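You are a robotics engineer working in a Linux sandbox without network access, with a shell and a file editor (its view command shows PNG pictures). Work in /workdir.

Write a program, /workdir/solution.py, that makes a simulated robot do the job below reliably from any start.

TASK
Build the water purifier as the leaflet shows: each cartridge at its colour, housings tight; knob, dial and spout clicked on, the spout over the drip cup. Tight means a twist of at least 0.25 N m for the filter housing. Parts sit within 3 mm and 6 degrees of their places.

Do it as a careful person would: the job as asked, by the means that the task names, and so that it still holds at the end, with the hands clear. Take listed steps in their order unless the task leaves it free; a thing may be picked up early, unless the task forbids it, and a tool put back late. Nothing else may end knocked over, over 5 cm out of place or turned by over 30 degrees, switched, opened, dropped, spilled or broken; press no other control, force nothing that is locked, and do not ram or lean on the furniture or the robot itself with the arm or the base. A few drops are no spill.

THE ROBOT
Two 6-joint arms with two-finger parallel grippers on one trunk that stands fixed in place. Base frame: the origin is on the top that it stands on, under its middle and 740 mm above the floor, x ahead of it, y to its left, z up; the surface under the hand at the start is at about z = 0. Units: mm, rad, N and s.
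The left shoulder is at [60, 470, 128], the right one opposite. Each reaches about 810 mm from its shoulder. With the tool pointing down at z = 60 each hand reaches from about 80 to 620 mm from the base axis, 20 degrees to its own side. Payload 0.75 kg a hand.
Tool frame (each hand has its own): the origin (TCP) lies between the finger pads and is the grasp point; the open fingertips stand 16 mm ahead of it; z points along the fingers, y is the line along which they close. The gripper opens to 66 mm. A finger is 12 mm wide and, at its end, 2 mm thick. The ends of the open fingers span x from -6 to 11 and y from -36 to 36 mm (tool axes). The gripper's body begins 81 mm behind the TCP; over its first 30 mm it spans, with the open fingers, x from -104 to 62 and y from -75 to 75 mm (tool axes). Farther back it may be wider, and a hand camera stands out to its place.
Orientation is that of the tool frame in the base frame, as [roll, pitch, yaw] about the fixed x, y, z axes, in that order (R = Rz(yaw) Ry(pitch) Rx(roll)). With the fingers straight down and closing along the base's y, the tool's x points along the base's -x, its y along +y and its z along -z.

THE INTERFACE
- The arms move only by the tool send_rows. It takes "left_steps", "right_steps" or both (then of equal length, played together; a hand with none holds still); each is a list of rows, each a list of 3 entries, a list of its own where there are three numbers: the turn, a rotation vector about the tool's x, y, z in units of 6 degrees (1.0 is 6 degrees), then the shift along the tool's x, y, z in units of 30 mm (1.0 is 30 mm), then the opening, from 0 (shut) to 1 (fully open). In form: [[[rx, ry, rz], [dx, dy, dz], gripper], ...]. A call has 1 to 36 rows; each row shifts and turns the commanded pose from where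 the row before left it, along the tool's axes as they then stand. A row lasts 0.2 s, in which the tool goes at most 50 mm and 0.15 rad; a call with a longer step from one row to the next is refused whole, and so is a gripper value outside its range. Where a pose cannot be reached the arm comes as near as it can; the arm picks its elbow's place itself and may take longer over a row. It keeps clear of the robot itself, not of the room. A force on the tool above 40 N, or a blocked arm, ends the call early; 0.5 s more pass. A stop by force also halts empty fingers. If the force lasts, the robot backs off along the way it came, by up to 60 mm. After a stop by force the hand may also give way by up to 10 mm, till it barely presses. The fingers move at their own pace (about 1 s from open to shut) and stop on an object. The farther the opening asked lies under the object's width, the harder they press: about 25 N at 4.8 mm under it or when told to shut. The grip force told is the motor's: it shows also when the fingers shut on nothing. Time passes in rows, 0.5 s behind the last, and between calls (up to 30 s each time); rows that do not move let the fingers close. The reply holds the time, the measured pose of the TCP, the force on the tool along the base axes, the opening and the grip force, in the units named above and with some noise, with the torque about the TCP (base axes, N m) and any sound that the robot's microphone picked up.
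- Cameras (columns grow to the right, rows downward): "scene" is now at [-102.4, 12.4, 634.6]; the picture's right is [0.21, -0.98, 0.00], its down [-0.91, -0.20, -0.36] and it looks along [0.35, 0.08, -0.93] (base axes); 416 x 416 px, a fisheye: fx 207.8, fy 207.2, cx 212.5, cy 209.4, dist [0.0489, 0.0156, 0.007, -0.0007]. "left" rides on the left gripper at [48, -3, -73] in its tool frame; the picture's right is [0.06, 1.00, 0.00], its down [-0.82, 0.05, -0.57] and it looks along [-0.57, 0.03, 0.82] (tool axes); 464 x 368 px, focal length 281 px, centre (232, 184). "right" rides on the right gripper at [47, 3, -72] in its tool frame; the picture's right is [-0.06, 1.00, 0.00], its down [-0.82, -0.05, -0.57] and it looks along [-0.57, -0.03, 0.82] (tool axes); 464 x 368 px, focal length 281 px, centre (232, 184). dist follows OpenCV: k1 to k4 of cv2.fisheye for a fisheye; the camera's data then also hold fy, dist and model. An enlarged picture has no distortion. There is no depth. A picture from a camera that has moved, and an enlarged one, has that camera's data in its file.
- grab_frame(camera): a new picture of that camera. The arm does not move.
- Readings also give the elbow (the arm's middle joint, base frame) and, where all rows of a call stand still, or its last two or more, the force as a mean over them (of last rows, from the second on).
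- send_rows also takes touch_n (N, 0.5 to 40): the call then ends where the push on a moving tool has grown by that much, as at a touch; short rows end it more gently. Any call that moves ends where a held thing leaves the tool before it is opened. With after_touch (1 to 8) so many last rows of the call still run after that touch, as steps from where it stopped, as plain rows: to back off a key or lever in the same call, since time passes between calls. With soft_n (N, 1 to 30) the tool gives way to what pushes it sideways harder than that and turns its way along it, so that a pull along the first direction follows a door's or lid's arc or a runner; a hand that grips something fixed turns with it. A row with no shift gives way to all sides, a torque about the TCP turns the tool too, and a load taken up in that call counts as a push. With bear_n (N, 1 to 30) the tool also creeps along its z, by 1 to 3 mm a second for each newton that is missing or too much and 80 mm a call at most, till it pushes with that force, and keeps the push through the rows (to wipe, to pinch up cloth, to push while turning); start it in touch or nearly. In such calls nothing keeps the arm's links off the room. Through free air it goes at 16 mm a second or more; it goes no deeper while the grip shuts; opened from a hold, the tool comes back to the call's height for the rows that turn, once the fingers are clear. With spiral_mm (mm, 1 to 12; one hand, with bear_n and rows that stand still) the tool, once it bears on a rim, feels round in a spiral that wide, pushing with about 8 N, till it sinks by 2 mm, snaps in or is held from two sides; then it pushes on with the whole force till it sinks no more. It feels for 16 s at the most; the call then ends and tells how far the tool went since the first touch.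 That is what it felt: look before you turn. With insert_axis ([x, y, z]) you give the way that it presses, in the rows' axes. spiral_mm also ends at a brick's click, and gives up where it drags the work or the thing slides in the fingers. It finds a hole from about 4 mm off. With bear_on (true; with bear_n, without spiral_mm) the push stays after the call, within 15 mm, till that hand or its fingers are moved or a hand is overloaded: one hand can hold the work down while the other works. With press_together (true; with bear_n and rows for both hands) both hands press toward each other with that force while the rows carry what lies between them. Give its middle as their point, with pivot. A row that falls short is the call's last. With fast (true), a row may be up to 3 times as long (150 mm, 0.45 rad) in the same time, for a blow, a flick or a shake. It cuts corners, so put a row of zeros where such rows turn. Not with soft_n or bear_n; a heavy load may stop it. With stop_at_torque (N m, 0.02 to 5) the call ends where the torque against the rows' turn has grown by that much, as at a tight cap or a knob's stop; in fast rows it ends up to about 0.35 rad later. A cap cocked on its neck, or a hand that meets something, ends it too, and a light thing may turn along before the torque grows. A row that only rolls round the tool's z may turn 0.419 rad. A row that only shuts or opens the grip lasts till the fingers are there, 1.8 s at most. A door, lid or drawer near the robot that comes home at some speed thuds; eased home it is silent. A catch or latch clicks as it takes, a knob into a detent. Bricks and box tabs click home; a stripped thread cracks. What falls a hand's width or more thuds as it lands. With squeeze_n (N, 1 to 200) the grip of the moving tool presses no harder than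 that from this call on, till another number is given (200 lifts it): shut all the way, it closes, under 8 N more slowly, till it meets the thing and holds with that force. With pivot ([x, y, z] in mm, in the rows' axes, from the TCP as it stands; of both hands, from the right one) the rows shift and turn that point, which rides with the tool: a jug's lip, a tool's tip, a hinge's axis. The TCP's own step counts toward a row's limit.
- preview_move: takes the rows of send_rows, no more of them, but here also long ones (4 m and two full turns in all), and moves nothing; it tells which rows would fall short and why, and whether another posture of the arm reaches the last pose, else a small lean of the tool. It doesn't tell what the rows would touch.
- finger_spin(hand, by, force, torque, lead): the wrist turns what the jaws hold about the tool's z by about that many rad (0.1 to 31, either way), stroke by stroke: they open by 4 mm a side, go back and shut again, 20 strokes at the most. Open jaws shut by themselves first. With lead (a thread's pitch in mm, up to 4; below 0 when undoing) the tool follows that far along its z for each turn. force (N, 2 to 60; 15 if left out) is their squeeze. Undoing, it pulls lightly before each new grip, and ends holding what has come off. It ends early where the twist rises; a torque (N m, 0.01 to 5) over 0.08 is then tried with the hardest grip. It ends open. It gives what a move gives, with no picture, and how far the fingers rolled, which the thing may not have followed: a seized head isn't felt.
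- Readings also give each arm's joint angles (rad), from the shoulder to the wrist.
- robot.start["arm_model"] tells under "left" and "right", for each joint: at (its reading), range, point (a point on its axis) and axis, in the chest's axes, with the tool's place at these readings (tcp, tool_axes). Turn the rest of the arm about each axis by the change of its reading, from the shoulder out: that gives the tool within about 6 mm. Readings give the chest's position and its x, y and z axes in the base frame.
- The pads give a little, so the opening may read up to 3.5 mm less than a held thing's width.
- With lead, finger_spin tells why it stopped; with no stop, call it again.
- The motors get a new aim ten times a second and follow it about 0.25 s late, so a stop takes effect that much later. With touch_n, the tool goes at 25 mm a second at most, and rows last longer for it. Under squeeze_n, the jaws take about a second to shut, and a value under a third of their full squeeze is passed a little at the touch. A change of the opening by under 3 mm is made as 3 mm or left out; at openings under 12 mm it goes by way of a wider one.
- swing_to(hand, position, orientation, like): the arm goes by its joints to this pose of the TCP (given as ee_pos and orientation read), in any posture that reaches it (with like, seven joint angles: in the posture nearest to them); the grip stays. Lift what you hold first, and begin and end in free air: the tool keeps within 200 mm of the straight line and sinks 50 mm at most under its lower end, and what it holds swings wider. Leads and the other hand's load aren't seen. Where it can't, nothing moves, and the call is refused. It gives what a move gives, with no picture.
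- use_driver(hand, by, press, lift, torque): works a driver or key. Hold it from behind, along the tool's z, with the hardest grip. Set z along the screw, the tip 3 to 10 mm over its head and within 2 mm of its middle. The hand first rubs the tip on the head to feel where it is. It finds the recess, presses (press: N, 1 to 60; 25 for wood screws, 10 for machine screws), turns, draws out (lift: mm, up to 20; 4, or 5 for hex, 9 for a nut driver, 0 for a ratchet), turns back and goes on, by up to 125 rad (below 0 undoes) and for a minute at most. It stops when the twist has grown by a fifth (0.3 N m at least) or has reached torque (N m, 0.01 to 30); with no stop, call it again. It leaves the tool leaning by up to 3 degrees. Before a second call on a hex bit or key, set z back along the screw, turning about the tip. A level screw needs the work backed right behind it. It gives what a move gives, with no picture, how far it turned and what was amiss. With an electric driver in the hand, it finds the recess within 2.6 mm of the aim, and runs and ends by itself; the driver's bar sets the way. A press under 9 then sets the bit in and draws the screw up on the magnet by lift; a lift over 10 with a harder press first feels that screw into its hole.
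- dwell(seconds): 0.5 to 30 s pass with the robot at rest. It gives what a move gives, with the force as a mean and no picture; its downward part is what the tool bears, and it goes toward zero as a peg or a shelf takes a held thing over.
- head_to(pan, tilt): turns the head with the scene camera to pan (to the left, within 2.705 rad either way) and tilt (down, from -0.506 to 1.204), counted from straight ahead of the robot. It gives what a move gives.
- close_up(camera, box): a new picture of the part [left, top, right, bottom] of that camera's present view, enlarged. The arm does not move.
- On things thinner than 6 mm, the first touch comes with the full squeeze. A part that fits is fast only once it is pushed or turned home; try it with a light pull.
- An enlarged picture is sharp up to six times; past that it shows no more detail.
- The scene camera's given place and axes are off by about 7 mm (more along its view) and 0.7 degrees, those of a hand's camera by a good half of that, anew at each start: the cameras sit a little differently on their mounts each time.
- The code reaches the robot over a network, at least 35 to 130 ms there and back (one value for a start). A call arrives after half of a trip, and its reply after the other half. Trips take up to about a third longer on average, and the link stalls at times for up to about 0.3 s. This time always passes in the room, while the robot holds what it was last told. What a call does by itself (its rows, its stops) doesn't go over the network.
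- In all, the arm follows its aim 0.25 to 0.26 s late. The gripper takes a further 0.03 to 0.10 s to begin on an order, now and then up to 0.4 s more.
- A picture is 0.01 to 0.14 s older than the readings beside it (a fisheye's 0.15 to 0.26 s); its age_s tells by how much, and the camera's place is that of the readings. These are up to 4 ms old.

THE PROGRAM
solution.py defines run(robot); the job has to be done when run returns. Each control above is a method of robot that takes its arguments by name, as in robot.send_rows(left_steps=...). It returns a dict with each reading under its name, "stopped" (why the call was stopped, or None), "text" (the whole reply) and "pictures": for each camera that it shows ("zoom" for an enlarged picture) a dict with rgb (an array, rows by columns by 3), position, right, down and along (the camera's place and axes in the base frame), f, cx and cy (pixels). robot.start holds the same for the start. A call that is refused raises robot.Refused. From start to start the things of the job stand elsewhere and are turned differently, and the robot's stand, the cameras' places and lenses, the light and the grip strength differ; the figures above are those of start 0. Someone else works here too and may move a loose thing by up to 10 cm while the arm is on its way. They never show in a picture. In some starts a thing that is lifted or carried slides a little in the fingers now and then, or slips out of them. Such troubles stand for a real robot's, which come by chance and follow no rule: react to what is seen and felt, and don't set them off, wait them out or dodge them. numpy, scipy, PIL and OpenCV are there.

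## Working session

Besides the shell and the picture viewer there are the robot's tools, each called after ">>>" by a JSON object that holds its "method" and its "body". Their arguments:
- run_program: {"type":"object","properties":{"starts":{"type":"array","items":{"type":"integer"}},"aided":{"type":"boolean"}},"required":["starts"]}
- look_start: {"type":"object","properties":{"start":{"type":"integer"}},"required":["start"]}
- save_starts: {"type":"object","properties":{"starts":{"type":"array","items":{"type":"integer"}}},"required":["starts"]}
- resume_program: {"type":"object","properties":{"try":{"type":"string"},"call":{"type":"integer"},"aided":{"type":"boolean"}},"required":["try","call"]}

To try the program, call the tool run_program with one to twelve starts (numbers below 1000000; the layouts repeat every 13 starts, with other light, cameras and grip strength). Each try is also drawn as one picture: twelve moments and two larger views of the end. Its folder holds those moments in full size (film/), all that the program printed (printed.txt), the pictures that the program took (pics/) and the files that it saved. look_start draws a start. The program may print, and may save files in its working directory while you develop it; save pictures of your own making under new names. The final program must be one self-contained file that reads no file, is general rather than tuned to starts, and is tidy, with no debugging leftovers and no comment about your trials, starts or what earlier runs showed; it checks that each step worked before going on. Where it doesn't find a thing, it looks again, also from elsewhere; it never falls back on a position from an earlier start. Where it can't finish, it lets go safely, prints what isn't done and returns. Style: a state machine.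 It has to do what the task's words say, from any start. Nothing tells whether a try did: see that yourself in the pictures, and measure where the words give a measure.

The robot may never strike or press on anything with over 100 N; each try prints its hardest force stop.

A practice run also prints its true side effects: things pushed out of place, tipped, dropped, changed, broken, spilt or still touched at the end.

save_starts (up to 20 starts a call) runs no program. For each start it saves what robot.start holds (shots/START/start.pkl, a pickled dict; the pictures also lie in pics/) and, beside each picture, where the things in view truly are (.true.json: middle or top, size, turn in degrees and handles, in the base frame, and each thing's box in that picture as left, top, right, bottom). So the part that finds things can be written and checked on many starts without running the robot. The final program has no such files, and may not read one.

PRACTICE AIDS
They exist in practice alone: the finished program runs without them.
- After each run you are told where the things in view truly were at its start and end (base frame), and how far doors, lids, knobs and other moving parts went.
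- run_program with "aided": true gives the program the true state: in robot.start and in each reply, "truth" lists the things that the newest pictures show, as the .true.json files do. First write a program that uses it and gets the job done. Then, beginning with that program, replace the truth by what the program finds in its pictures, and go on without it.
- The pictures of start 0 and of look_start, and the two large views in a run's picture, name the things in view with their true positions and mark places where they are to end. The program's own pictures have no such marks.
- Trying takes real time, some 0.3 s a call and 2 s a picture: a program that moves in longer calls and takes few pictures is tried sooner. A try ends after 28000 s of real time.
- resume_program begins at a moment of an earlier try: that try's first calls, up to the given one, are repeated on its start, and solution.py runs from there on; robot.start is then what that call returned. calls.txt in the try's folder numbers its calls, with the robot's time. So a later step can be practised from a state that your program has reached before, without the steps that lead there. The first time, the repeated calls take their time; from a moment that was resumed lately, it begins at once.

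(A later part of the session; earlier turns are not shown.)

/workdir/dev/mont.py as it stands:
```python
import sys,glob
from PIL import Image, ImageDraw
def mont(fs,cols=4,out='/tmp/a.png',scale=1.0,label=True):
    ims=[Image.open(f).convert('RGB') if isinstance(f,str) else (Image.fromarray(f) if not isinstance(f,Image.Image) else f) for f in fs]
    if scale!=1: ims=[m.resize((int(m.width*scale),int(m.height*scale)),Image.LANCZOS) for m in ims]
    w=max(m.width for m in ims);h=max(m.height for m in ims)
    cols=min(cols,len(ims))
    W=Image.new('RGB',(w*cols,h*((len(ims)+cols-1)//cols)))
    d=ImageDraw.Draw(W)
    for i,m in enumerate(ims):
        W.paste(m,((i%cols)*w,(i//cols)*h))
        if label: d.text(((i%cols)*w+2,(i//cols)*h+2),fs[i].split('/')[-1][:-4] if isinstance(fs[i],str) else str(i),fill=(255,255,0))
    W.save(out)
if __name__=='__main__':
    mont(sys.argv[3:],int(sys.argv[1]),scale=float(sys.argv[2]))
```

```bash
cd /workdir/runs; cat ../dev/lg.sh; F() { grep -v 'search\|^left\|^right\|^head\|seek\|^screw\|^twist' 046_start$1/log.txt; }; echo == 66; F 66 | grep -A95 -m1 'PLAN drip grille' | cut -c1-165
```

```text
#!/bin/bash
# lg.sh RUN PATTERN [before] [after]
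grep -v 'search\|^left\|^right\|^head\|seek\|^screw\|^twist' /workdir/runs/$1/log.txt | cut -c1-170 | grep -m1 -B${3:-12} -A${4:-30} "$2"
== 66
PLAN drip grille left merit 2.25 seat leans 0 0 from [509.83 211.65  -0.04] truth [ 0.7  0.5 -0.5  0.   0. ]
-- 702 approach 1180 real 1711
-- 704 locate 1186 real 1715
sight drip grille found 0.97/0.98 vis 0.98 [-0.07 -0.18 -0.   -2.54  1.61 -3.62] truth [-1.8  2.1 -4.2  0.2  0. ]
-- 706 grasp 1186 real 1716
grasp err 0.8 opening 45.0 force 28.9 shift [ 0.82 -1.39  1.45]
-- 711 lift 1195 real 1726
grip 0.97/0.99 vis 0.82 [ 0.22  0.1  -0.    1.79  0.    0.21] opening 45.0 truth [-2.2  3.2 -2.5  0.7  0. ] before [-0.6  2.4 -2.3  0.7  0. ]
-- 714 bring 1197 real 1731
-- 715 align 1200 real 1737
base found 0.89 vis 0.08 [-0.02  0.01 -0.01 -0.78  0.75  0.17] sd [0.15 0.18 0.4 ]
grip 0.85/0.83 vis 0.83 [-0.2  -9.54 -0.04 -0.1  -0.1   2.67] opening 44.9 truth [-1.9  1.5 -4.5  9.5  0. ] before [-2.2  1.6 -1.5  0.2  0. ]
TROUBLE align the drip grille has slid in the fingers
-- 718 withdraw 1200 real 1739
grip 0.87/0.85 vis 0.82 [ 0.01 -1.16  0.02  0.74  0.27  0.54] opening 44.9 truth [-1.6  1.1 -4.8 10.8  0. ] before [-1.   0.9 -4.2  9.7  0. ]
-- 721 bring 1202 real 1743
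-- 722 align 1204 real 1747
base found 0.87 vis 0.10 [ 0.01  0.01 -0.1  -0.95  1.48  0.  ] sd [0.19 0.22 0.42]
grip 0.91/0.90 vis 0.82 [-0.42 -0.04 -0.08 -0.58 -0.02 -0.  ] opening 44.9 truth [-2.3  1.7 -5.3  0.3 11. ] before [-2.9  1.8 -5.2  0.2 11. ]
-- 725 insert 1204 real 1749
   ! 726 stopped in row 6 (left hand): the held thing left the tool; the commanded pose is now the measured one []
TROUBLE insert the left arm was stopped: stopped in row 6 (left hand): the held thing left the tool; the commanded pose is now the measured one
-- 727 retreat 1208 real 1753
-- 730 choose 1213 real 1758
-- 730 survey 1213 real 1758
BENCH off [('drip grille', array([-15.3,  -1.7,  24.1, 100.3,   0. ]))]
-- 739 visit 1216 real 1777
-- 740 review 1227 real 1784
sight drip grille found 0.57/0.57 vis 0.83 [-10.33  11.98 -17.6   10.77  12.56  -5.62] truth [ -4.7   9.4  17.5 113.3   0. ]
-- 742 plan 1227 real 1786
PLAN drip grille left merit 0.44 seat leans 69 48 from [282.17 120.96  66.31] truth [ -4.7   9.4  17.5 113.3   0. ]
-- 742 approach 1227 real 1786
-- 744 locate 1235 real 1794
sight drip grille found 0.15/0.14 vis 0.78 [ 0.93 -4.9   2.36  0.21 -0.4  -1.05] truth [ -4.3   9.2  16.8 108.4   0. ]
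sight drip grille found 0.24/0.31 vis 0.61 [ 13.89  29.95  18.43 -12.67 -15.05 -11.62] truth [-18.9  -3.9   4.3 139.8   0. ]
TROUBLE locate the drip grille is not where it was
-- 748 retreat 1235 real 1798
-- 751 choose 1240 real 1803
-- 751 survey 1240 real 1803
BENCH off [('drip grille', array([-15.3,  -1.7,  24.1, 100.3,   0. ]))]
-- 760 visit 1247 real 1826
-- 761 review 1258 real 1832
sight drip grille found 0.58/0.58 vis 0.81 [ -9.66  11.97 -17.32  10.79  12.26  -5.69] truth [ -4.7   9.1  17.5 113.2   0. ]
-- 763 plan 1258 real 1833
PLAN drip grille left merit 0.46 seat leans 69 48 from [282.19 120.66  66.24] truth [ -4.7   9.1  17.5 113.2   0. ]
-- 763 approach 1258 real 1834
-- 765 locate 1266 real 1843
sight drip grille found 0.18/0.21 vis 0.77 [ 1.44 -5.91  3.2  -0.09 -0.3  -1.42] truth [ -4.6   9.1  16.5 107.4   0. ]
sight drip grille found 0.25/0.23 vis 0.71 [10.67 23.1  15.81 -1.61 -6.95 -5.51] truth [ -7.4   3.6  10.6 134.5   0. ]
TROUBLE locate the drip grille is not where it was
-- 769 retreat 1266 real 1847
-- 772 choose 1272 real 1853
-- 772 survey 1272 real 1853
BENCH off [('drip grille', array([-15.4,  -1.7,  24.6, 100.4,   0. ]))]
-- 781 visit 1279 real 1874
-- 782 review 1289 real 1883
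sight drip grille found 0.57/0.57 vis 0.81 [-11.23  14.62 -10.76  10.57  11.99  -6.08] truth [ -5.1   9.2  17.4 116.2   0. ]
-- 784 plan 1289 real 1885
PLAN drip grille left merit 0.51 seat leans 72 48 from [281.86 120.53  66.36] truth [ -5.1   9.2  17.4 116.2   0. ]
-- 784 approach 1289 real 1886
-- 786 locate 1297 real 1891
sight drip grille found 0.19/0.22 vis 0.81 [-1.1   9.25 -2.65  5.21  0.8   1.19] truth [ -0.2   9.8  17.9 125.4   0. ]
sight drip grille found 0.22/0.21 vis 0.77 [ 2.29 30.26  5.87 -7.13  0.13 -3.26] truth [-13.8   9.8  12.4 146.2   0. ]
TROUBLE locate the drip grille is not where it was
-- 790 retreat 1297 real 1895
-- 793 choose 1303 real 1899
-- 793 survey 1303 real 1899
BENCH off [('drip grille', array([-15.3,  -1.7,  24.1, 100.3,   0. ]))]
-- 802 visit 1310 real 1916
-- 803 review 1320 real 1926
sight drip grille found 0.51/0.51 vis 0.79 [-8.32 12.03 -9.27 11.57 12.41 -6.65] truth [ -3.9   9.9  16.5 113.6   0. ]
sight drip grille found 0.77/0.77 vis 1.00 [-17.78  28.48 -17.27   5.95  15.29   1.33] truth [-10.2  11.8  23.4 129.9   0. ]
-- 807 plan 1320 real 1931
TROUBLE plan no hand can bring the drip grille to its place
-- 807 retreat 1320 real 1932
-- 807 choose 1320 real 1932
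-- 807 survey 1320 real 1932
BENCH off [('drip grille', array([-15.3,  -1.7,  24.1, 100.4,   0. ]))]
-- 816 visit 1326 real 1953
-- 817 review 1337 real 1962
sight drip grille found 0.46/0.46 vis 0.92 [-4.17 14.77 -2.25  0.14 10.15 -5.25] truth [-15.5   8.2  17.7 115.7   0. ]
sight drip grille found 0.63/0.63 vis 0.78 [-15.16  38.24 -33.8   11.24  10.18 -10.32] truth [ -5.6   5.7  11.3 136.4   0. ]
-- 821 plan 1337 real 1967
TROUBLE plan no hand can bring the drip grille to its place
-- 821 retreat 1337 real 1968
-- 821 choose 1337 real 1968
-- 821 survey 1337 real 1968
BENCH off [('drip grille', array([-15.3,  -1.6,  24.1, 100.3,   0. ]))]
-- 830 visit 1343 real 1987
-- 831 review 1354 real 1997
sight drip grille found 0.57/0.57 vis 0.78 [-10.35  12.01 -18.06  10.86  12.48  -5.94] truth [ -4.6   9.3  17.2 113.2   0. ]
-- 833 plan 1354 real 1998
PLAN drip grille left merit 0.41 seat leans 69 48 from [282.27 120.89  65.99] truth [ -4.6   9.3  17.2 113.2   0. ]
-- 833 approach 1354 real 1999
-- 835 locate 1363 real 2009
sight drip grille found 0.16/0.18 vis 0.79 [-2.03  1.6   1.55 10.05  1.44  0.04] truth [  5.4  10.7  17.2 114.6   0. ]
```

```bash
cd /workdir/runs; grep -A30 -- '-- 730 survey' 046_start66/log.txt | cut -c1-150 | head -32; python3 - <<'EOF'
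import cv2
a=cv2.imread('046_start66/v0739_bench.jpg'); h,w=a.shape[:2]; print(h,w)
c=a[330:560,420:700]; c=cv2.resize(c,None,fx=2,fy=2,interpolation=cv2.INTER_CUBIC); cv2.imwrite('/tmp/c.jpg',c)
EOF
python3 ../dev/mont.py 3 0.85 /tmp/c.jpg 046_start66/v0742_sight.jpg 046_start66/v0718_grip.jpg
```

```text
-- 730 survey 1213 real 1758
head base 0.85 0.18 [ 0.03  0.16 -0.08 -0.25  0.44  0.04]
   search drip grille 0.42 0.94 [290.28 112.05  41.98] [-0.  0.  1.] 1.00 0.61
   search drip grille 0.55 0.30 [221.9  105.23  34.99] [-0. -0. -1.] 0.42 0.37
   search drip grille 0.6 0.95 [271.4  108.39  71.93] [ 0.95  0.27 -0.18] 0.95 1.00
   search drip grille 0.6 0.90 [285.27 112.58  50.36] [ 0.04 -0.08  1.  ] 0.90 1.00
   search drip grille 0.6 0.92 [270.97 107.77  72.26] [ 0.91  0.35 -0.21] 0.92 1.00
   search drip grille 0.6 0.94 [271.69 108.34  71.41] [ 0.94  0.3  -0.17] 0.94 1.00
   search drip grille 0.6 0.53 [280.56 109.01  58.86] [-0.58 -0.16  0.8 ] 0.72 0.94
   search drip grille 0.6 0.84 [281.   111.41  69.75] [-0.93 -0.31  0.21] 0.84 0.93
   search drip grille 0.6 0.89 [163.62 114.41  36.54] [ 0.92 -0.04  0.39] 0.89 1.00
   search drip grille 0.6 0.88 [163.96  89.14  32.57] [ 0.93 -0.03  0.36] 0.88 1.00
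   search drip grille 0.6 0.57 [282.48 110.85  58.52] [-0.45 -0.03  0.89] 0.75 0.94
   search drip grille 0.6 0.64 [165.36 108.46  37.94] [ 0.89 -0.15  0.43] 0.64 0.82
   search drip grille 0.6 0.55 [273.17 108.79  67.07] [ 0.69 -0.21 -0.7 ] 0.65 0.89
   search drip grille 0.6 0.72 [278.18 110.38  66.01] [ 0.61  0.09 -0.79] 0.74 0.82
   search drip grille 0.6 0.83 [270.07 108.41  72.13] [ 0.9   0.12 -0.42] 0.83 0.97
   search drip grille 0.6 0.88 [162.92  78.97  33.97] [ 0.93 -0.04  0.36] 0.88 1.00
   search drip grille 0.6 0.69 [281.21 111.2   64.45] [-0.76 -0.31  0.58] 0.79 0.96
   search drip grille 0.6 0.85 [273.63 107.04  67.97] [ 0.75  0.27 -0.6 ] 0.85 0.92
   search drip grille 0.6 0.77 [281.34 111.63  68.04] [-0.89 -0.39  0.24] 0.81 0.91
   search drip grille 0.6 0.34 [162.82  90.53  27.06] [ 0.94 -0.2   0.28] 0.44 1.00
   search drip grille 0.6 0.50 [270.27 105.21  70.1 ] [ 0.69  0.34 -0.64] 0.67 0.89
   search drip grille 0.6 0.93 [270.3  108.4   72.43] [ 0.94  0.16 -0.29] 0.93 1.00
   search drip grille 0.6 0.84 [165.07 124.92  35.14] [ 0.91 -0.05  0.4 ] 0.84 0.80
   search drip grille 0.6 0.90 [283.53 110.1   51.6 ] [-0.07  0.13  0.99] 0.90 1.00
   search drip grille 0.6 0.80 [270.71 106.54  71.79] [ 0.94 -0.01 -0.33] 0.80 0.83
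   search drip grille 0.6 0.68 [279.21 106.87  66.13] [ 0.24  0.41 -0.88] 0.77 0.92
BENCH off [('drip grille', array([-15.3,  -1.7,  24.1, 100.3,   0. ]))]
-- 739 visit 1216 real 1777
-- 740 review 1227 real 1784
740 1380
```

View /tmp/a.png

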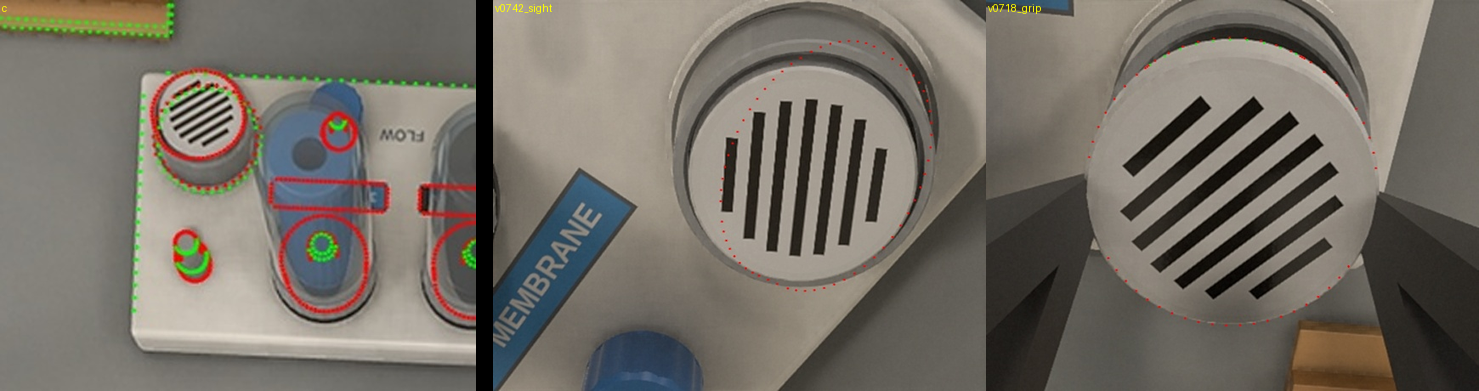

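```bash
cd /workdir/runs; F() { grep -v 'search\|^left\|^right\|^head\|seek\|^screw\|^twist' 046_start$1/log.txt | cut -c1-175; }; echo == 65; F 65 | grep -B8 -A8 -m1 'month dial is not where'; F 65 | grep -A150 -m1 'PLAN spout [lr]' | grep -v '^-- .* \(choose\|approach\|bring\|lift\|grasp\|align\)'
```

```text
== 65
TRUTH filter housing 3 [53. 35.] z[31.0, 144.0] tilt 0 yaw -129 ; [-31.  35.] z[31.0, 144.0] tilt 0 yaw -6 ; [-115.   34.] z[31.0, 144.0] tilt 0 yaw -43 base [273.0, 33.0, 28.
-- 538 choose 985 real 1363
-- 538 survey 985 real 1363
-- 547 plan 990 real 1377
PLAN month dial right merit 1.15 seat leans 8 8 from [ 192.99 -298.07   -0.04] truth [-3.7  2.2 -0.   0.   0. ]
-- 547 approach 990 real 1377
-- 549 locate 997 real 1383
sight month dial found 0.08/0.09 vis 1.00 [-0.03 -0.04 -0.   -6.05 10.92  5.27] truth [-80.   28.2   5.2   0.1   0. ]
TROUBLE locate the month dial is not where it was
-- 551 retreat 997 real 1384
-- 554 choose 1002 real 1389
-- 554 survey 1002 real 1389
-- 563 visit 1005 real 1402
-- 564 review 1012 real 1408
sight month dial found 0.74/0.85 vis 1.00 [ 1.76 -4.42 -0.6   3.26 -1.83  0.75] truth [-1.2 -0.6  0.7  4.8  0. ]
-- 566 plan 1012 real 1410
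PLAN month dial right merit 1.15 seat leans 13 8 from [ 266.2  -315.74    0.76] truth [-1.2 -0.6  0.7  4.8  0. ]
PLAN spout right merit 1.06 (array([141.9 ,  54.75]), np.float64(64.73188652721439)) leans 12 14 from [ 347.17 -151.27   11.89] truth [-1.3 -0.6 -0.6  3.5  4. ]
-- 831 locate 1341 real 1976
sight spout found 0.85/0.85 vis 0.49 [ 0.08  0.11 -0.64  1.55 -0.41  0.32] truth [ 0.4 -0.7 -0.2  3.4  4. ]
grasp err 0.7 opening 9.6 force 30.3 shift [-0.12  0.02 -0.33]
base found 0.91 vis 0.07 [-0.06  0.1  -0.19 -1.15 -0.55 -0.49] sd [0.36 0.3  0.66]
base found 0.66 vis 0.27 [-0.03 -0.1   0.2   1.32  0.49  0.82] sd [0.34 0.65 0.53]
grip 0.65/0.68 vis 0.56 [ 0.9   1.39 -0.82 -3.08  0.72  0.16] opening 9.6 truth [-1.  -1.  -1.2  1.6  1. ] before [-2.2 -2.8 -1.9  0.1  1. ]
-- 846 insert 1368 real 2017
centred 0.8 [-0.37  0.42 15.37]
down to 5 [0.43 0.14 0.8 ] [0.9, 5.1, -0.8]
down to 1 [ 0.22  0.28 -1.39] [0.7, 5.2, 0.0]
-- 857 release 1381 real 2041
-- 859 inspect 1385 real 2044
sight spout found 0.73/0.74 vis 0.60 [ 0.11 -0.15 -0.7  -0.25  0.23  0.19] truth [-0.9 -0.6 -0.2  4.9  4. ]
TRUTH spout [126.   0.] z[32.0, 164.0] tilt 4 yaw -2 base [273.0, 33.0, 28.0] 156.0
-- 860 survey 1385 real 2045
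-- 869 plan 1390 real 2060
PLAN spout left merit 1.36 seat leans 48 43 from [139.86  53.09  38.19] truth [-0.9 -0.6 -0.2  4.9  4. ]
-- 871 locate 1398 real 2065
sight spout found 0.64/0.68 vis 0.87 [ 0.22  0.59  5.11 -3.27 -1.71  0.09] truth [-6.5 -1.2 -0.1  5.   4. ]
grasp err 0.4 opening 8.1 force 29.8 shift [-0.24 -1.7   1.46]
base found 0.00 vis 0.00 [0. 0. 0. 0. 0. 0.] sd [1.2  1.2  0.71]
base found 0.86 vis 0.05 [-0.    0.03 -0.01  1.06 -0.04 -0.37] sd [0.43 0.61 0.6 ]
grip 0.63/0.75 vis 0.29 [ 0.08  0.28  0.22 -5.54 -0.42 -1.94] opening 8.1 truth [-1.1  0.9  0.1  0.6  3. ] before [-3.9 -3.6  2.6  0.2  3. ]
-- 892 insert 1423 real 2107
centred 0.4 [ 0.12 -0.43 19.02]
down to 8 [-0.84 -3.51 14.97] [-0.4, 0.0, 3.3]
down to 8 [-0.7  -2.67 14.96] [-0.4, -0.1, 3.4]
centred 1.5 [-0.23 -0.22 20.46]
down to 8 [ 0.33 -4.39 15.05] [0.5, -0.8, 3.8]
down to 8 [-0.04 -4.15 15.05] [0.1, -0.5, 3.4]
centred 0.6 [ 0.26  0.46 19.23]
down to 8 [ 0.05 -5.67 15.16] [1.1, -2.5, 3.6]
down to 8 [ 0.6  -4.81 14.97] [-1.8, 0.7, 3.2]
centred 1.4 [ 0.22  0.14 20.39]
down to 8 [ 0.55 -3.53 14.94] [0.3, -0.5, 5.2]
down to 8 [ 0.59 -3.34 14.94] [0.7, -0.9, 0.3]
centred 0.9 [-0.09  0.11 18.02]
down to 8 [ 0.02 -3.25 14.85] [1.0, -0.3, 3.3]
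down to 8 [ 0.25 -2.86 14.84] [0.4, -0.5, 3.1]
centred 0.5 [-0.43  0.12 18.62]
down to 8 [-0.16 -5.33 14.83] [1.3, -0.4, 3.4]
down to 8 [ 1.66 -5.11 14.77] [1.3, -3.2, 4.2]
centred 0.3 [ 0.03  0.32 18.64]
down to 8 [ 0.22 -4.34 14.68] [0.8, 1.0, 4.4]
down to 8 [-0.25 -3.04 14.37] [0.0, 0.7, 3.7]
centred 1.1 [-0.04 -0.13 19.51]
down to 8 [-0.34 -4.36 14.54] [1.3, -1.5, 5.6]
down to 8 [-0.75 -3.5  14.34] [0.3, 1.6, 2.6]
centred 0.8 [ 0.5  -0.04 17.76]
down to 8 [-0.94 -3.19 14.29] [-0.2, 1.7, 4.0]
down to 8 [-0.55 -3.59 14.21] [-0.1, 1.0, 5.1]
centred 1.2 [-0.27 -0.33 19.3 ]
down to 8 [ 0.54 -3.32 14.16] [0.7, -1.3, 2.5]
down to 8 [ 0.4  -2.92 13.87] [0.3, -2.8, 2.4]
centred 0.5 [-0.32  0.26 17.64]
down to 8 [ 0.66 -3.9  13.85] [1.2, -2.2, 3.7]
down to 8 [ 0.37 -3.28 13.74] [1.9, -2.2, 3.4]
centred 0.2 [-0.13  0.13 17.67]
down to 8 [-0.11 -3.75 13.88] [-0.6, 1.5, 2.4]
down to 8 [ 0.28 -2.95 13.7 ] [0.2, -0.9, 2.8]
centred 0.4 [ 0.25 -0.26 17.85]
down to 8 [ 1.75 -4.28 14.01] [-1.4, -0.7, 3.2]
down to 8 [ 0.76 -2.9  13.49] [-1.2, 1.1, 2.7]
centred 0.6 [ 0.23 -0.54 17.55]
TROUBLE insert the spout does not go on
-- 958 withdraw 1523 real 2271
base found 0.94 vis 0.04 [-0.01  0.05 -0.09  1.16  0.8  -0.14] sd [0.63 0.79 0.58]
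grip 0.66/0.73 vis 0.32 [ 1.4  10.88  0.97  0.89 -0.33 -8.57] opening 6.5 truth [-0.8  0.4  1.  11.1 11. ] before [-1.9 -0.   2.3  0.2 11. ]
base found 1.00 vis 0.00 [-0.01 -0.   -0.12 -0.63 -1.45  0.08] sd [1.12 0.67 0.71]
base found 0.69 vis 0.06 [-0.02  0.05 -0.08  1.81  0.75 -0.39] sd [0.57 0.83 0.49]
grip 0.73/0.80 vis 0.30 [ 0.32 -0.67  0.27  1.88 -0.12  0.99] opening 6.5 truth [-0.6 -1.7  1.9  0.9  1. ] before [-0.   0.2  1.1  0.1  1. ]
-- 979 insert 1550 real 2302
centred 1.2 [-0.36  0.26 17.93]
down to 8 [ 1.58 -0.09  9.02] [-0.3, 0.4, -1.5]
down to 4 [ 2.22 -0.25  5.27] [1.6, -2.4, 0.2]
-- 983 click 1558 real 2314
press 25 [ 0.2   4.18 -1.57] [0.4, -2.7, -1.6] []
press 30 [ 0.18  6.16 -7.56] [0.8, -4.4, -6.1] []
press 30 [  1.1    7.12 -11.46] [-0.5, -1.8, -6.5] []
TROUBLE click the spout has not clicked on
-- 989 withdraw 1572 real 2352
base found 0.73 vis 0.10 [ 0.02  0.15 -0.22  3.29  0.77  0.21] sd [0.29 0.74 0.45]
grip 0.71/0.77 vis 0.24 [ -0.32   4.58   0.21  10.78  -0.79 -12.08] opening 6.5 truth [ 1.7 -5.2  2.7  2.5  4. ] before [ 2.1 -0.9 -9.3  2.3  4. ]
base found 0.99 vis 0.01 [-0.   -0.01 -0.15  0.19  0.44 -0.02] sd [1.11 0.59 0.7 ]
TROUBLE align the base has been shifted
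-- 1006 withdraw 1588 real 2381
base found 0.67 vis 0.06 [-0.02  0.03 -0.05  2.74  1.21 -0.43] sd [0.57 0.83 0.49]
grip 0.69/0.76 vis 0.26 [ 0.18 -0.    0.18 -0.6  -0.26 -0.91] opening 6.5 truth [ 2.6 -6.6  3.1  0.4  1. ] before [ 2.  -7.4  2.6  0.4  1. ]
base found 1.00 vis 0.01 [-0.01 -0.   -0.07 -0.5  -1.13  0.06] sd [1.1 0.6 0.7]
base found 0.65 vis 0.06 [-0.02  0.03 -0.05  2.75  1.19 -0.41] sd [0.57 0.84 0.5 ]
grip 0.72/0.79 vis 0.26 [ 0.19  0.    0.09  1.03  0.03 -0.24] opening 6.5 truth [ 2.9 -8.2  3.6  0.2  2. ] before [ 3.3 -7.5  2.8  0.1  2. ]
-- 1027 insert 1616 real 2417
centred 0.2 [ 0.05  0.24 19.02]
down to 8 [-0.35 -5.77 19.04] [0.2, 0.8, 8.5]
centred 0.5 [-0.46  0.07 22.85]
down to 8 [-1.91 -6.25 18.7 ] [0.0, 2.6, 7.6]
down to 8 [-1.13 -6.13 18.13] [0.0, -0.8, 7.5]
centred 0.4 [-0.43 -0.07 22.22]
down to 8 [-0.66 -6.48 17.99] [1.8, -3.4, 9.0]
centred 1.2 [ 0.1   0.47 20.9 ]
down to 8 [-1.11 -5.88 17.62] [0.9, -0.9, 7.3]
down to 8 [ 0.11 -6.91 17.55] [-1.9, -0.1, 8.5]
centred 0.5 [ 0.2  -0.05 21.12]
TROUBLE insert the spout is not in the fingers
-- 1057 retreat 1658 real 2487
-- 1060 survey 1662 real 2495
-- 1069 visit 1667 real 2514
-- 1069 plan 1667 real 2514
PLAN spout left merit -0.21 (array([140.66,  57.45]), np.float64(169.121047747189)) leans 39 48 from [ 85.58 106.12   4.09] truth [ 2.5 -4.9 -1.8 87.1 94. ]
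-- 1071 locate 1686 real 2525
sight spout found 0.78/0.82 vis 0.70 [-10.23   0.27  -0.07  -4.07  -2.4    7.69] truth [-1.5 -7.7 -3.8 97.1 94. ]
-- 1072 plan 1686 real 2526
PLAN spout left merit -4.64 (array([140.66,  57.45]), np.float64(169.121047747189)) leans 41 56 from [ 81.51 103.72  11.78] truth [-1.5 -7.7 -3.8 97.1 94. ]
-- 1074 locate 1696 real 2533
sight spout found 0.62/0.67 vis 0.57 [ 0.33 -4.39  0.29  1.28  2.51 -2.66] truth [-0.1 -4.9 -2.6 95.7 94. ]
   ! 1079 stopped in row 10 (left hand): the force on the tool changed by as much as was asked; the commanded pose now lies on the row's line, as far along as the tool got []
TROUBLE grasp the left arm was stopped: stopped in row 10 (left hand): the force on the tool changed by as much as was asked; the commanded pose now lies on the row's line, as
-- 1080 retreat 1704 real 2539
-- 1083 survey 1708 real 2542
-- 1092 visit 1713 real 2551
-- 1092 plan 1713 real 2551
PLAN spout left merit -5.54 (array([140.66,  57.45]), np.float64(154.121047747189)) leans 32 65 from [ 82.79 106.23   9.12] truth [-0.1 -4.9 -2.6 95.7 94. ]
-- 1094 locate 1721 real 2556
sight spout found 0.63/0.66 vis 0.70 [ 2.75  3.64 -0.42 -0.77  2.05  2.54] truth [-0.7 -3.1 -0.5 94.  94. ]
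grasp err 3.8 opening 9.6 force 30.5 shift [ 6.67 -4.91 -2.31]
```

```bash
cd /workdir/runs; F() { grep -v 'search\|^left\|^right\|^head\|seek\|^screw\|^twist' 046_start$1/log.txt | cut -c1-150| grep -v '^-- .* \(choose\|approach\|bring\|lift\|grasp\|align\)'; }; echo == 64; F 64 | head -12; echo == 68;  F 68 | grep -A42 -m1 'PLAN flow knob'; echo == 73;  F 73 | grep -A44 -m1 'PLAN month dial';
```

```text
== 64
-- 0 orient 0 real 0
base [441.34 -48.78  16.57] 97.78890248729407 0.8320371085635176 1.0000000000014564
TROUBLE orient the base is not to be seen
-- 15 orient 11 real 20
base [438.43 -41.9   16.99] 97.81717302630086 0.8376333061587806 1.0000000000014475
-- 26 calibrate 17 real 99
misses [0.45 0.76 0.85 0.76 1.12 3.13 1.21 1.12 1.64 1.4  1.08 1.06 1.   2.64 1.36 1.01 1.62]
-- 68 survey 133 real 241
-- 76 plan 133 real 256
PLAN sealing ring 1 left merit 2.15 (array([290., -60.]), np.float64(0.0)) leans 0 0 from [263.43 328.55  13.95] truth [ 0.8  0.1 -0.6  0.   0. ]
-- 78 locate 159 real 269
sight sealing ring 1 found 0.90/0.90 vis 0.87 [ 0.12  0.07 -0.   -0.82  0.71 -0.76] truth [-0.   0.8 -1.3  0.2  0. ]
== 68
PLAN flow knob right merit 1.77 seat leans 24 24 from [503.68  16.77   0.07] truth [1.7 1.3 0.1 0.  0. ]
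-- 613 locate 1070 real 1508
sight flow knob found 0.89/0.91 vis 1.00 [-0.13  0.05  0.   -2.38 -0.46  1.68] truth [-0.7  0.9  1.8  0.2  0. ]
grasp err 7.6 opening 27.8 force 33.4 shift [ 1.56 -2.13  0.22]
grip 0.93/0.99 vis 0.54 [-0.26  0.15  0.13  0.62 -0.33  0.55] opening 27.8 truth [-1.   1.2  0.9  0.5  0. ] before [-0.8  1.7  1.7  0.6  0. ]
base found 0.85 vis 0.12 [-0.   -0.15 -0.33  0.49 -0.61  0.28] sd [0.12 0.19 0.23]
grip 0.91/0.96 vis 0.54 [-0.02  0.01 -0.01 -0.87  0.42  0.12] opening 27.8 truth [0.2 0.8 0.3 0.8 0. ] before [ 0.5 -0.1  0.   0.8  0. ]
-- 627 insert 1085 real 1535
centred 0.8 [ 0.12 -0.01 12.2 ]
down to 4 [0.65 2.06 8.94] [0.9, 0.5, 4.7]
down to 4 [0.24 1.19 7.95] [0.5, 1.2, 1.3]
centred 2.4 [-0.99 -0.87  9.93]
down to 4 [-0.38  0.47  9.16] [2.6, 4.1, 1.2]
down to 4 [-1.4   0.89  8.09] [2.5, 4.9, 2.5]
centred 1.1 [-0.66 -0.62 11.44]
down to 4 [ 0.24 -0.21  5.27] [-2.3, -4.4, -1.5]
-- 647 click 1112 real 1597
press 25 [ 0.25 -1.16  1.22] [1.0, 0.8, 1.0] []
   ! 650 None ['heard: snap']
   ! 651 None ['heard: pop']
press 30 [-0.29 -5.46 -2.63] [1.8, 2.4, 2.4] ['snap', 'pop']
press 30 [-1.02 -6.16 -3.54] [4.8, 4.9, -3.5] ['snap', 'pop']
TROUBLE click the flow knob has not clicked on
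-- 653 withdraw 1127 real 1634
grip 0.86/0.92 vis 0.59 [-0.19 -0.42  0.12 -6.27 -0.63 -2.7 ] opening 27.6 truth [0.2 0.4 0.3 0.4 0. ] before [-1.3 -4.1 -4.7  0.9  0. ]
base found 0.82 vis 0.14 [-0.02 -0.07 -0.3   0.6  -0.47  0.07] sd [0.09 0.23 0.26]
grip 0.89/0.95 vis 0.59 [-0.04  0.1  -0.05 -1.21  0.33  0.43] opening 27.6 truth [0.6 1.  0.6 0.4 0. ] before [ 0.7 -0.3  0.5  0.4  0. ]
-- 661 insert 1132 real 1648
centred 0.7 [ 0.59  0.37 13.04]
down to 4 [-0.6   0.61  5.29] [-0.7, -0.3, -3.0]
-- 671 click 1145 real 1670
press 25 [0.05 1.22 1.51] [3.4, 5.5, 1.1] ['snap', 'pop']
press 30 [-0.45  0.54  1.69] [0.4, 0.6, -0.5] ['snap', 'pop']
press 30 [-0.56  0.71  1.65] [1.9, 2.6, 0.0] ['snap', 'pop']
TROUBLE click the flow knob has not clicked on
-- 677 withdraw 1159 real 1712
grip 0.90/0.96 vis 0.59 [-0.35  0.39 -0.03  2.49  0.82 -0.62] opening 27.6 truth [ 0.1  0.4 -0.1  1.1  1. ] before [1.3 2.6 0.3 0.7 1. ]
grip 0.87/0.95 vis 0.59 [ 0.32 -0.29  0.05 -1.46 -1.21  0.43] opening 27.6 truth [0.4 0.7 1.3 0.4 1. ] before [-1.4  0.5  1.1  0.   1. ]
-- 684 set_down 1166 real 1726
down to -2 [2.86 2.76 5.85] [-0.1, 0.3, 2.6]
down to -2 [3.24 3.05 5.95] [-1.8, -1.8, 1.3]
-- 687 release 1173 real 1737
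-- 689 inspect 1177 real 1741
== 73
PLAN month dial left merit 0.54 seat leans 24 24 from [ 123.15 -133.28   -0.04] truth [ 1.8  0.4 -0.   0.   0. ]
-- 527 locate 952 real 1289
sight month dial found 0.88/0.93 vis 1.00 [ 0.15  0.01  0.01  1.   -1.35  0.18] truth [ 2.8 -0.9  0.1  0.1  0. ]
grasp err 0.8 opening 38.1 force 32.7 shift [-0.4   0.3  -1.13]
grip 0.92/0.98 vis 0.67 [ 0.23  0.12 -0.01 -0.11  1.07  0.59] opening 38.1 truth [ 2.7 -2.1  0.   0.7  1. ] before [ 2.6 -1.   0.5  0.5  1. ]
base found 1.00 vis 0.11 [-0.03  0.07  0.25  0.25  1.95 -0.32] sd [0.14 0.24 0.32]
grip 0.91/0.96 vis 0.66 [ 0.1  -0.06 -0.12 -0.2  -1.1  -1.64] opening 38.1 truth [ 0.7  1.5 -0.4  0.1  0. ] before [ 1.9  1.6 -1.9  0.2  0. ]
-- 543 insert 971 real 1315
centred 0.4 [ 0.19 -0.14 12.69]
down to 4 [-0.19  0.25  8.25] [-3.5, 4.1, 2.8]
down to 4 [-0.22  0.15  8.13] [-4.3, 3.6, 5.4]
centred 0.4 [-0.34  0.01 11.92]
down to 4 [ 1.94 -2.86  9.92] [-0.8, -0.2, 1.7]
down to 4 [ 2.27 -3.36 10.04] [1.0, -2.6, 2.6]
centred 0.5 [ 0.5   0.05 13.95]
down to 4 [-0.1  -0.42  7.99] [-1.1, 1.4, 1.6]
down to 4 [ 0.22 -0.57  7.5 ] [1.8, -0.3, 1.8]
centred 0.6 [-0.38  0.46 11.51]
down to 4 [ 1.48 -2.67 10.24] [1.9, -2.1, 1.4]
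down to 4 [ 0.75 -2.16 10.13] [-0.1, 0.1, 0.8]
centred 0.5 [-0.5   0.13 13.98]
down to 4 [ 0.9  -0.85 10.02] [-3.6, 3.4, 1.3]
down to 4 [ 1.62 -2.05 10.12] [-3.0, 1.6, 2.5]
centred 0.7 [ 0.03  0.24 13.46]
down to 4 [-0.35 -1.55  9.14] [-0.8, 0.6, 7.0]
down to 4 [-0.28 -1.61  9.17] [-0.3, 0.2, 5.7]
centred 1.0 [ 0.08 -0.61 13.98]
down to 4 [ 1.1  -0.28  8.21] [0.1, 0.5, 3.3]
down to 4 [ 1.   -0.08  8.01] [-0.8, 1.9, 0.4]
centred 0.5 [ 0.15  0.39 12.32]
down to 4 [ 1.37 -1.18 10.24] [-0.3, 0.9, 1.2]
down to 4 [ 1.13 -0.7  10.07] [-3.8, 3.2, -0.1]
centred 0.3 [ 0.28 -0.15 13.96]
down to 4 [ 1.45 -0.57  5.5 ] [2.6, -3.2, 0.5]
-- 588 click 1035 real 1435
press 25 [0.93 0.12 1.68] [-1.1, 0.8, -3.1] []
press 30 [1.09 0.24 1.25] [-1.7, 0.6, -1.1] []
press 30 [1.51 0.05 1.64] [-4.9, 5.5, 0.3] []
TROUBLE click the month dial has not clicked on
-- 594 withdraw 1050 real 1487
grip 0.93/0.98 vis 0.66 [-0.06 -0.97  0.07 -1.12  0.49  0.15] opening 38.1 truth [ 0.4  1.1 -0.2  1.   1. ] before [-0.5  1.8 -0.4  2.   1. ]
base found 0.99 vis 0.13 [-0.06  0.11  0.34 -0.1   2.49 -0.18] sd [0.12 0.22 0.3 ]
grip 0.90/0.95 vis 0.66 [ 0.05  0.16 -0.06  1.21 -0.57 -0.09] opening 38.1 truth [0.1 0.9 0.1 0.1 0. ] before [1.1 0.1 0.5 0.1 0. ]
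-- 602 insert 1055 real 1502
centred 0.6 [-0.36 -0.16 13.39]
```

```bash
cd /workdir/runs; F() { grep -v 'search\|^left\|^right\|^head\|seek\|^screw\|^twist' 046_start$1/log.txt | cut -c1-150| grep -v '^-- .* \(choose\|approach\|bring\|lift\|grasp\|align\)'; };  F 73 | grep -A22 -m1 -- '-- 602 insert'; F 73 | tail -n +1 | grep -B3 -A16 'straight move' | tail -24; echo; for k in 64 65 66 67 68 69 70 71 72 73; do echo $k $(grep '^press\|^PLAN \(month\|flow\|spout [lr]\)' 046_start$k/log.txt | sed 's/^PLAN \([a-z]*\) .* leans \([0-9]* [0-9]*\).*/| \1 \2:/; s/^press \([0-9]*\) \[\(.*\)\] \[.*\] \(\[.*\]\)/\1[\2]\3/' | tr -s ' '| tr -d "'"); done
```

```text
-- 602 insert 1055 real 1502
centred 0.6 [-0.36 -0.16 13.39]
down to 4 [-0.4  -0.06  8.08] [-2.8, 2.5, 4.8]
down to 4 [-0.39 -0.07  8.09] [-2.4, 3.1, 5.0]
centred 0.4 [-0.1  -0.41 11.97]
down to 4 [ 2.21 -1.82  9.76] [2.3, -1.2, 4.1]
down to 4 [ 2.48 -2.05  9.78] [-0.6, 0.5, 2.4]
centred 0.5 [-0.03  0.49 13.87]
down to 4 [ 0.19 -0.34  7.32] [0.2, -0.3, 1.3]
down to 4 [-0.02 -0.28  5.4 ] [-0.3, 1.2, -0.6]
-- 619 click 1079 real 1558
press 25 [-0.68  0.42  1.82] [-2.5, 3.1, -1.0] []
press 30 [-0.53  0.5   1.4 ] [-0.2, -0.6, -2.4] []
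press 30 [-0.65  0.77  1.28] [-4.6, 4.9, -0.1] []
TROUBLE click the month dial has not clicked on
-- 625 withdraw 1093 real 1609
grip 0.93/0.99 vis 0.66 [ 0.03 -1.22  0.01 -1.41  0.32  0.01] opening 38.1 truth [-0.1  2.3  0.1  0.8  0. ] before [-0.9  3.3 -0.3  2.   0. ]
grip 0.95/1.00 vis 0.66 [-0.04  0.22  0.    0.88 -0.21 -0.19] opening 38.1 truth [-1.8  3.3 -0.6  0.5  0. ] before [-1.   3.  -0.4  0.3  0. ]
-- 632 set_down 1099 real 1625
down to -2 [ 0.58 -0.71 -0.05] [1.8, -1.8, -0.8]
-- 634 release 1104 real 1633
-- 636 inspect 1107 real 1636
sight month dial found 0.87/0.95 vis 1.00 [-0.02  0.88 -0.01  0.39 -0.81  0.07] truth [-2.4  3.   0.1  0.9  0. ]
-- 924 withdraw 1462 real 2185
TROUBLE withdraw a straight move leaves the arm's reach
-- 925 withdraw 1463 real 2186
TROUBLE withdraw a straight move leaves the arm's reach
-- 926 withdraw 1464 real 2187
TROUBLE withdraw a straight move leaves the arm's reach
-- 927 withdraw 1465 real 2187
TROUBLE withdraw a straight move leaves the arm's reach
-- 928 withdraw 1465 real 2188
base found 0.61 vis 0.15 [-0.02  0.    0.03  0.72  1.47  0.6 ] sd [0.21 0.96 0.42]
grip 0.45/0.45 vis 0.77 [-2.56  0.19  1.23  6.57  0.77 12.22] opening 9.6 truth [ 3.  -0.4 -2.4  3.3  3. ] before [ 6.6  0.3 10.2  0.5  3. ]
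base found 0.73 vis 0.06 [-0.01  0.    0.09  0.32  1.13 -0.09] sd [0.23 0.35 0.67]
base found 0.52 vis 0.06 [ 0.03 -0.03  0.06  0.92  4.16  0.66] sd [0.86 0.6  0.52]
grip 0.62/0.65 vis 0.73 [-1.15  2.07 -0.6   0.14 -0.82  1.96] opening 9.6 truth [ 0.5 -2.7  0.9  2.7  2. ] before [ 1.2 -4.2  2.4  0.3  2. ]
-- 941 insert 1493 real 2212
centred 0.7 [ 0.55  0.11 18.54]
down to 8 [-0.49 -5.3  17.37] [1.2, -0.8, 7.8]
down to 8 [-0.14 -5.49 17.37] [0.2, 0.4, 6.4]
centred 0.6 [ 0.19  0.07 20.78]
down to 8 [ 1.77 -4.41 17.27] [2.0, -2.0, 5.4]
down to 8 [ 2.4  -5.37 17.48] [2.0, -1.5, 8.8]
centred 0.7 [ 0.45  0.2  21.92]
down to 8 [ 0.83 -1.86  9.52] [0.1, 0.4, -1.4]
down to 8 [ 0.93 -1.76  9.52] [1.8, -4.6, 0.5]

64 | month 16 16: 25[-0.44 -0.73 -5.01][snap] | flow 31 31: 25[ 0.47 -0.15 -5.4 ][snap] | spout 33 37: 25[ -4.04 -2.69 -15.22][snap]
65 | month 8 8: | month 13 8: 25[0.34 0.41 0.13][snap] | flow 24 24: | flow 24 24: 25[0.35 1.29 1.6 ][] 30[ 0.43 1.41 -0.37][snap] | spout 12 14: | spout 48 43: 25[ 0.2 4.18 -1.57][] 30[ 0.18 6.16 -7.56][] 30[ 1.1 7.12 -11.46][] | spout 39 48: | spout 41 56: | spout 32 65: | spout 25 28: | spout 12 11: | spout 48 43: 25[ 0.16 1.15 -1.35][snap]
66 | month 16 16: 25[ 0.02 -0.19 -0.92][snap] | flow 24 24: 25[ 0.33 0.62 -1.38][snap]
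67 | month 16 16: 25[-0.47 0.87 -1.16][snap] | flow 16 16: 25[0.05 2.05 1.08][] 30[-0.08 2. -1.04][snap] | spout 3 0: 25[-0.85 -0.81 -5.16][snap]
68 | month 24 24: 25[-0.92 0.96 -0.12][snap] | flow 24 24: 25[ 0.25 -1.16 1.22][] 30[-0.29 -5.46 -2.63][snap, pop] 30[-1.02 -6.16 -3.54][snap, pop] 25[0.05 1.22 1.51][snap, pop] 30[-0.45 0.54 1.69][snap, pop] 30[-0.56 0.71 1.65][snap, pop] | flow 26 24: 25[-0.13 0.97 1.74][] 30[-0.11 0.22 -0.23][snap] | spout 47 43: 25[-1.81 -5.16 -7.07][snap]
69 | month 24 24: 25[-0.17 -0.22 1.63][] 30[-0.3 -0.12 -0.76][snap] | flow 16 16: 25[-0.95 -0.14 1.45][] 30[-0.63 -0.33 -0.12][snap] | spout 3 0: 25[ 1.65 -1.3 -2.61][snap]
70 | month 24 24: 25[-0.87 -0.67 0.41][] 30[-2.71 -0.67 -5.26][snap] | flow 16 16: 25[-1.8 -1.28 -0.55][snap] | spout 3 0: 25[ 0.56 0.34 -3.56][snap]
71 | month 24 24: 25[-0.75 -0.64 -1.14][snap] | flow 16 16: 25[-0.2 -0.1 1.98][] 30[-0.6 -0.34 0.34][snap] | spout 3 0: | spout 1 95: | spout 6 95: | spout 11 95: | spout 5 0: 25[-4.7 -0.55 -6.79][snap]
72 | month 24 24: | month 30 31: 25[-1.04 1. 1.29][] 30[-1.03 1.68 -0.7 ][snap] | flow 0 0: 25[ 0.68 -0.5 -0.16][snap] | spout 27 31: 25[ 0.95 -7.58 -4.07][snap]
73 | month 24 24: 25[0.93 0.12 1.68][] 30[1.09 0.24 1.25][] 30[1.51 0.05 1.64][] 25[-0.68 0.42 1.82][] 30[-0.53 0.5 1.4 ][] 30[-0.65 0.77 1.28][] | month 17 16: 25[ 0.35 0.73 -1.53][snap] | flow 8 8: 25[ 0.48 -0.06 0.54][snap] | spout 30 28: 25[-2.16 6.07 -2.47][snap]
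```

```bash
cd /workdir/runs; F() { grep -v 'search\|^left\|^right\|^head\|seek\|^screw\|^twist' 046_start$1/log.txt | cut -c1-165| grep -v '^-- .* \(choose\|approach\|bring\)'; };  F 73 | grep -A22 -m1 'PLAN spout [lr]'; echo == 71; F 71 | grep -A75 -m1 'PLAN spout [lr]'
```

```text
PLAN spout left merit 0.36 seat leans 30 28 from [ 278.61 -172.78   11.76] truth [ 1.4  1.9 -0.8  3.5  4. ]
-- 893 locate 1432 real 2163
sight spout found 0.58/0.60 vis 0.94 [-0.48  0.16 -1.64  2.09 -3.41 -0.33] truth [ 4.1 -0.1 -1.1  3.6  4. ]
-- 894 grasp 1432 real 2163
grasp err 0.6 opening 9.6 force 33.2 shift [ 0.83 -1.01  4.11]
-- 907 lift 1447 real 2173
TROUBLE lift a straight move leaves the arm's reach
-- 908 withdraw 1449 real 2175
TROUBLE withdraw a straight move leaves the arm's reach
-- 909 withdraw 1450 real 2176
TROUBLE withdraw a straight move leaves the arm's reach
-- 910 withdraw 1451 real 2176
TROUBLE withdraw a straight move leaves the arm's reach
-- 911 withdraw 1452 real 2177
TROUBLE withdraw a straight move leaves the arm's reach
-- 912 withdraw 1452 real 2178
TROUBLE withdraw a straight move leaves the arm's reach
-- 913 withdraw 1453 real 2178
TROUBLE withdraw a straight move leaves the arm's reach
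-- 914 withdraw 1454 real 2179
TROUBLE withdraw a straight move leaves the arm's reach
-- 915 withdraw 1455 real 2180
TROUBLE withdraw a straight move leaves the arm's reach
== 71
PLAN spout right merit 2.22 seat leans 3 0 from [ 263.08 -271.09   12.08] truth [-1.7  4.  -0.3  3.3  4. ]
-- 1019 locate 1589 real 2240
sight spout found 0.75/0.80 vis 0.77 [-0.54  0.08  0.46 -6.76 -1.31  0.04] truth [-8.3  3.  -0.2  3.2  4. ]
-- 1020 grasp 1589 real 2241
grasp err 0.8 opening 6.3 force 29.7 shift [-0.32  0.11  0.2 ]
-- 1030 lift 1601 real 2247
TROUBLE lift the spout is not in the fingers
-- 1032 retreat 1605 real 2250
-- 1035 review 1609 real 2252
sight spout found 0.32/0.35 vis 0.75 [-0.14 -0.    2.76  6.61 10.74 -0.  ] truth [  5.  -91.7  63.8   3.3  94. ]
TROUBLE review the spout is not where it was
-- 1036 retreat 1609 real 2253
-- 1038 survey 1611 real 2254
-- 1047 visit 1614 real 2268
-- 1048 review 1628 real 2273
sight spout found 0.67/0.69 vis 0.91 [ 0.98 -8.01  0.13  1.71  2.62  4.67] truth [ 1.8  4.3 -5.5 95.1 94. ]
-- 1050 plan 1628 real 2275
PLAN spout right merit -0.07 (array([ 437.82, -167.28]), np.float64(20.888983851420843)) leans 1 95 from [ 288.43 -199.05    8.48] truth [ 1.8  4.3 -5.5 95.1 94. ]
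-- 1052 locate 1636 real 2280
sight spout found 0.73/0.74 vis 0.63 [ 3.55 -3.17  0.6  -4.27 -0.36  2.93] truth [-2.5  3.6 -4.2 98.4 94. ]
-- 1053 plan 1636 real 2281
PLAN spout right merit -4.21 (array([ 437.82, -167.28]), np.float64(20.888983851420843)) leans 6 95 from [ 284.16 -199.41   11.41] truth [-2.5  3.6 -4.2 98.4 94. ]
-- 1055 locate 1640 real 2284
sight spout found 0.67/0.69 vis 0.64 [-0.92 -0.62 -0.18  0.83  0.05  2.22] truth [-1.5  3.8 -3.2 99.  94. ]
-- 1056 grasp 1640 real 2286
   ! 1067 stopped in row 1 (right hand): the force on the tool passed its limit at 50 N (the readings are from after the stop); the commanded pose is now the measure
grasp err 1.6 opening 16.0 force 0.0 shift [-0.45 -2.71 -0.74]
TROUBLE grasp the spout is not in the fingers
-- 1067 retreat 1653 real 2294
-- 1070 review 1658 real 2297
sight spout found 0.68/0.70 vis 0.63 [ 4.17 -3.27  2.14 -2.01 -0.21  0.08] truth [ -2.1   3.9  -4.6 102.4  94. ]
-- 1071 plan 1658 real 2298
PLAN spout right merit -5.77 (array([ 437.82, -167.28]), np.float64(20.888983851420843)) leans 11 95 from [ 282.98 -199.58   13.71] truth [ -2.1   3.9  -4.6 102.4  9
-- 1073 locate 1662 real 2301
sight spout found 0.69/0.71 vis 0.64 [-5.63  3.33 -1.11  0.04 -0.65  1.13] truth [-2.   3.6 -2.5 98.8 94. ]
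-- 1074 grasp 1662 real 2303
grasp err 0.6 opening 9.7 force 30.0 shift [-0.13  0.54  0.02]
-- 1077 lift 1669 real 2307
-- 1079 align 1677 real 2314
base found 0.00 vis 0.00 [0. 0. 0. 0. 0. 0.] sd [1.2  1.2  0.71]
base found 0.76 vis 0.05 [-0.01 -0.01 -0.01 -1.48  1.02 -0.34] sd [0.54 0.48 0.6 ]
grip 0.66/0.70 vis 0.50 [ 0.53 -8.22  1.77  0.14 -1.62 -5.31] opening 9.7 truth [ 5.4 -4.4 -2.   7.7  4. ] before [1.1 1.4 0.4 0.8 4. ]
-- 1092 insert 1689 real 2332
centred 1.2 [ 0.98  0.46 16.58]
down to 5 [0.67 0.66 5.33] [-1.6, 0.6, -0.2]
down to 1 [0.84 0.43 3.1 ] [0.3, 0.8, -0.1]
down to 1 [0.92 0.41 3.  ] [-0.5, -0.8, 0.1]
-- 1104 release 1705 real 2353
-- 1106 inspect 1708 real 2360
sight spout found 0.65/0.67 vis 0.54 [ 0.09 -0.39 -1.19  1.21 -0.13  0.08] truth [0.9 3.2 0.4 4.6 4. ]
TRUTH spout [123.  68.] z[33.0, 163.0] tilt 4 yaw 187 base [387.0, -43.0, 28.0] -83.0
-- 1107 survey 1708 real 2361
-- 1116 plan 1714 real 2370
PLAN spout right merit 1.97 seat leans 5 0 from [ 437.62 -167.94   38.58] truth [0.9 3.2 0.4 4.6 4. ]
-- 1118 locate 1721 real 2374
sight spout found 0.59/0.62 vis 1.00 [ 1.11  0.5  -5.22 -0.48  1.23  0.01] truth [1.9 0.1 0.3 4.9 4. ]
-- 1119 grasp 1721 real 2374
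grasp err 0.5 opening 9.7 force 29.8 shift [-0.33 -0.54 -1.6 ]
-- 1124 lift 1728 real 2380
-- 1127 align 1739 real 2394
base found 0.76 vis 0.07 [ 0.09  0.04 -0.27 -0.97 -0.89  0.34] sd [0.38 0.23 0.65]
base found 0.78 vis 0.05 [-0.01 -0.    0.    0.36  2.44 -0.74] sd [0.72 0.64 0.5 ]
grip 0.57/0.58 vis 0.63 [ 0.63 -0.83  2.6  -1.29  0.86 -2.98] opening 9.7 truth [-3.1  0.7  0.4  0.8  2. ] before [-1.6  0.1 -3.   0.4  2. ]
-- 1132 insert 1750 real 2405
centred 1.5 [ 0.06  0.41 17.54]
down to 8 [ 0.12  0.94 10.29] [3.2, 2.1, 0.9]
down to 8 [ 0.12  0.83 10.3 ] [2.7, 2.5, 1.2]
down to 4 [-0.26  0.78  5.09] [-3.1, 0.1, -1.4]
-- 1138 click 1760 real 2420
   ! 1139 None ['heard: snap']
press 25 [-4.7  -0.55 -6.79] [1.3, 1.8, -2.6] ['snap']
-- 1140 release 1765 real 2431
-- 1142 inspect 1768 real 2434
sight spout found 0.72/0.74 vis 0.93 [ 0.14  0.09  2.27 -0.64  1.12 -0.07] truth [-1.   0.4  0.1  0.3  0. ]
TRUTH spout [127.   4.] z[36.0, 161.0] tilt 0 yaw 0 base [387.0, -43.0, 28.0] -83.0
-- 1143 finish 1768 real 2435
```

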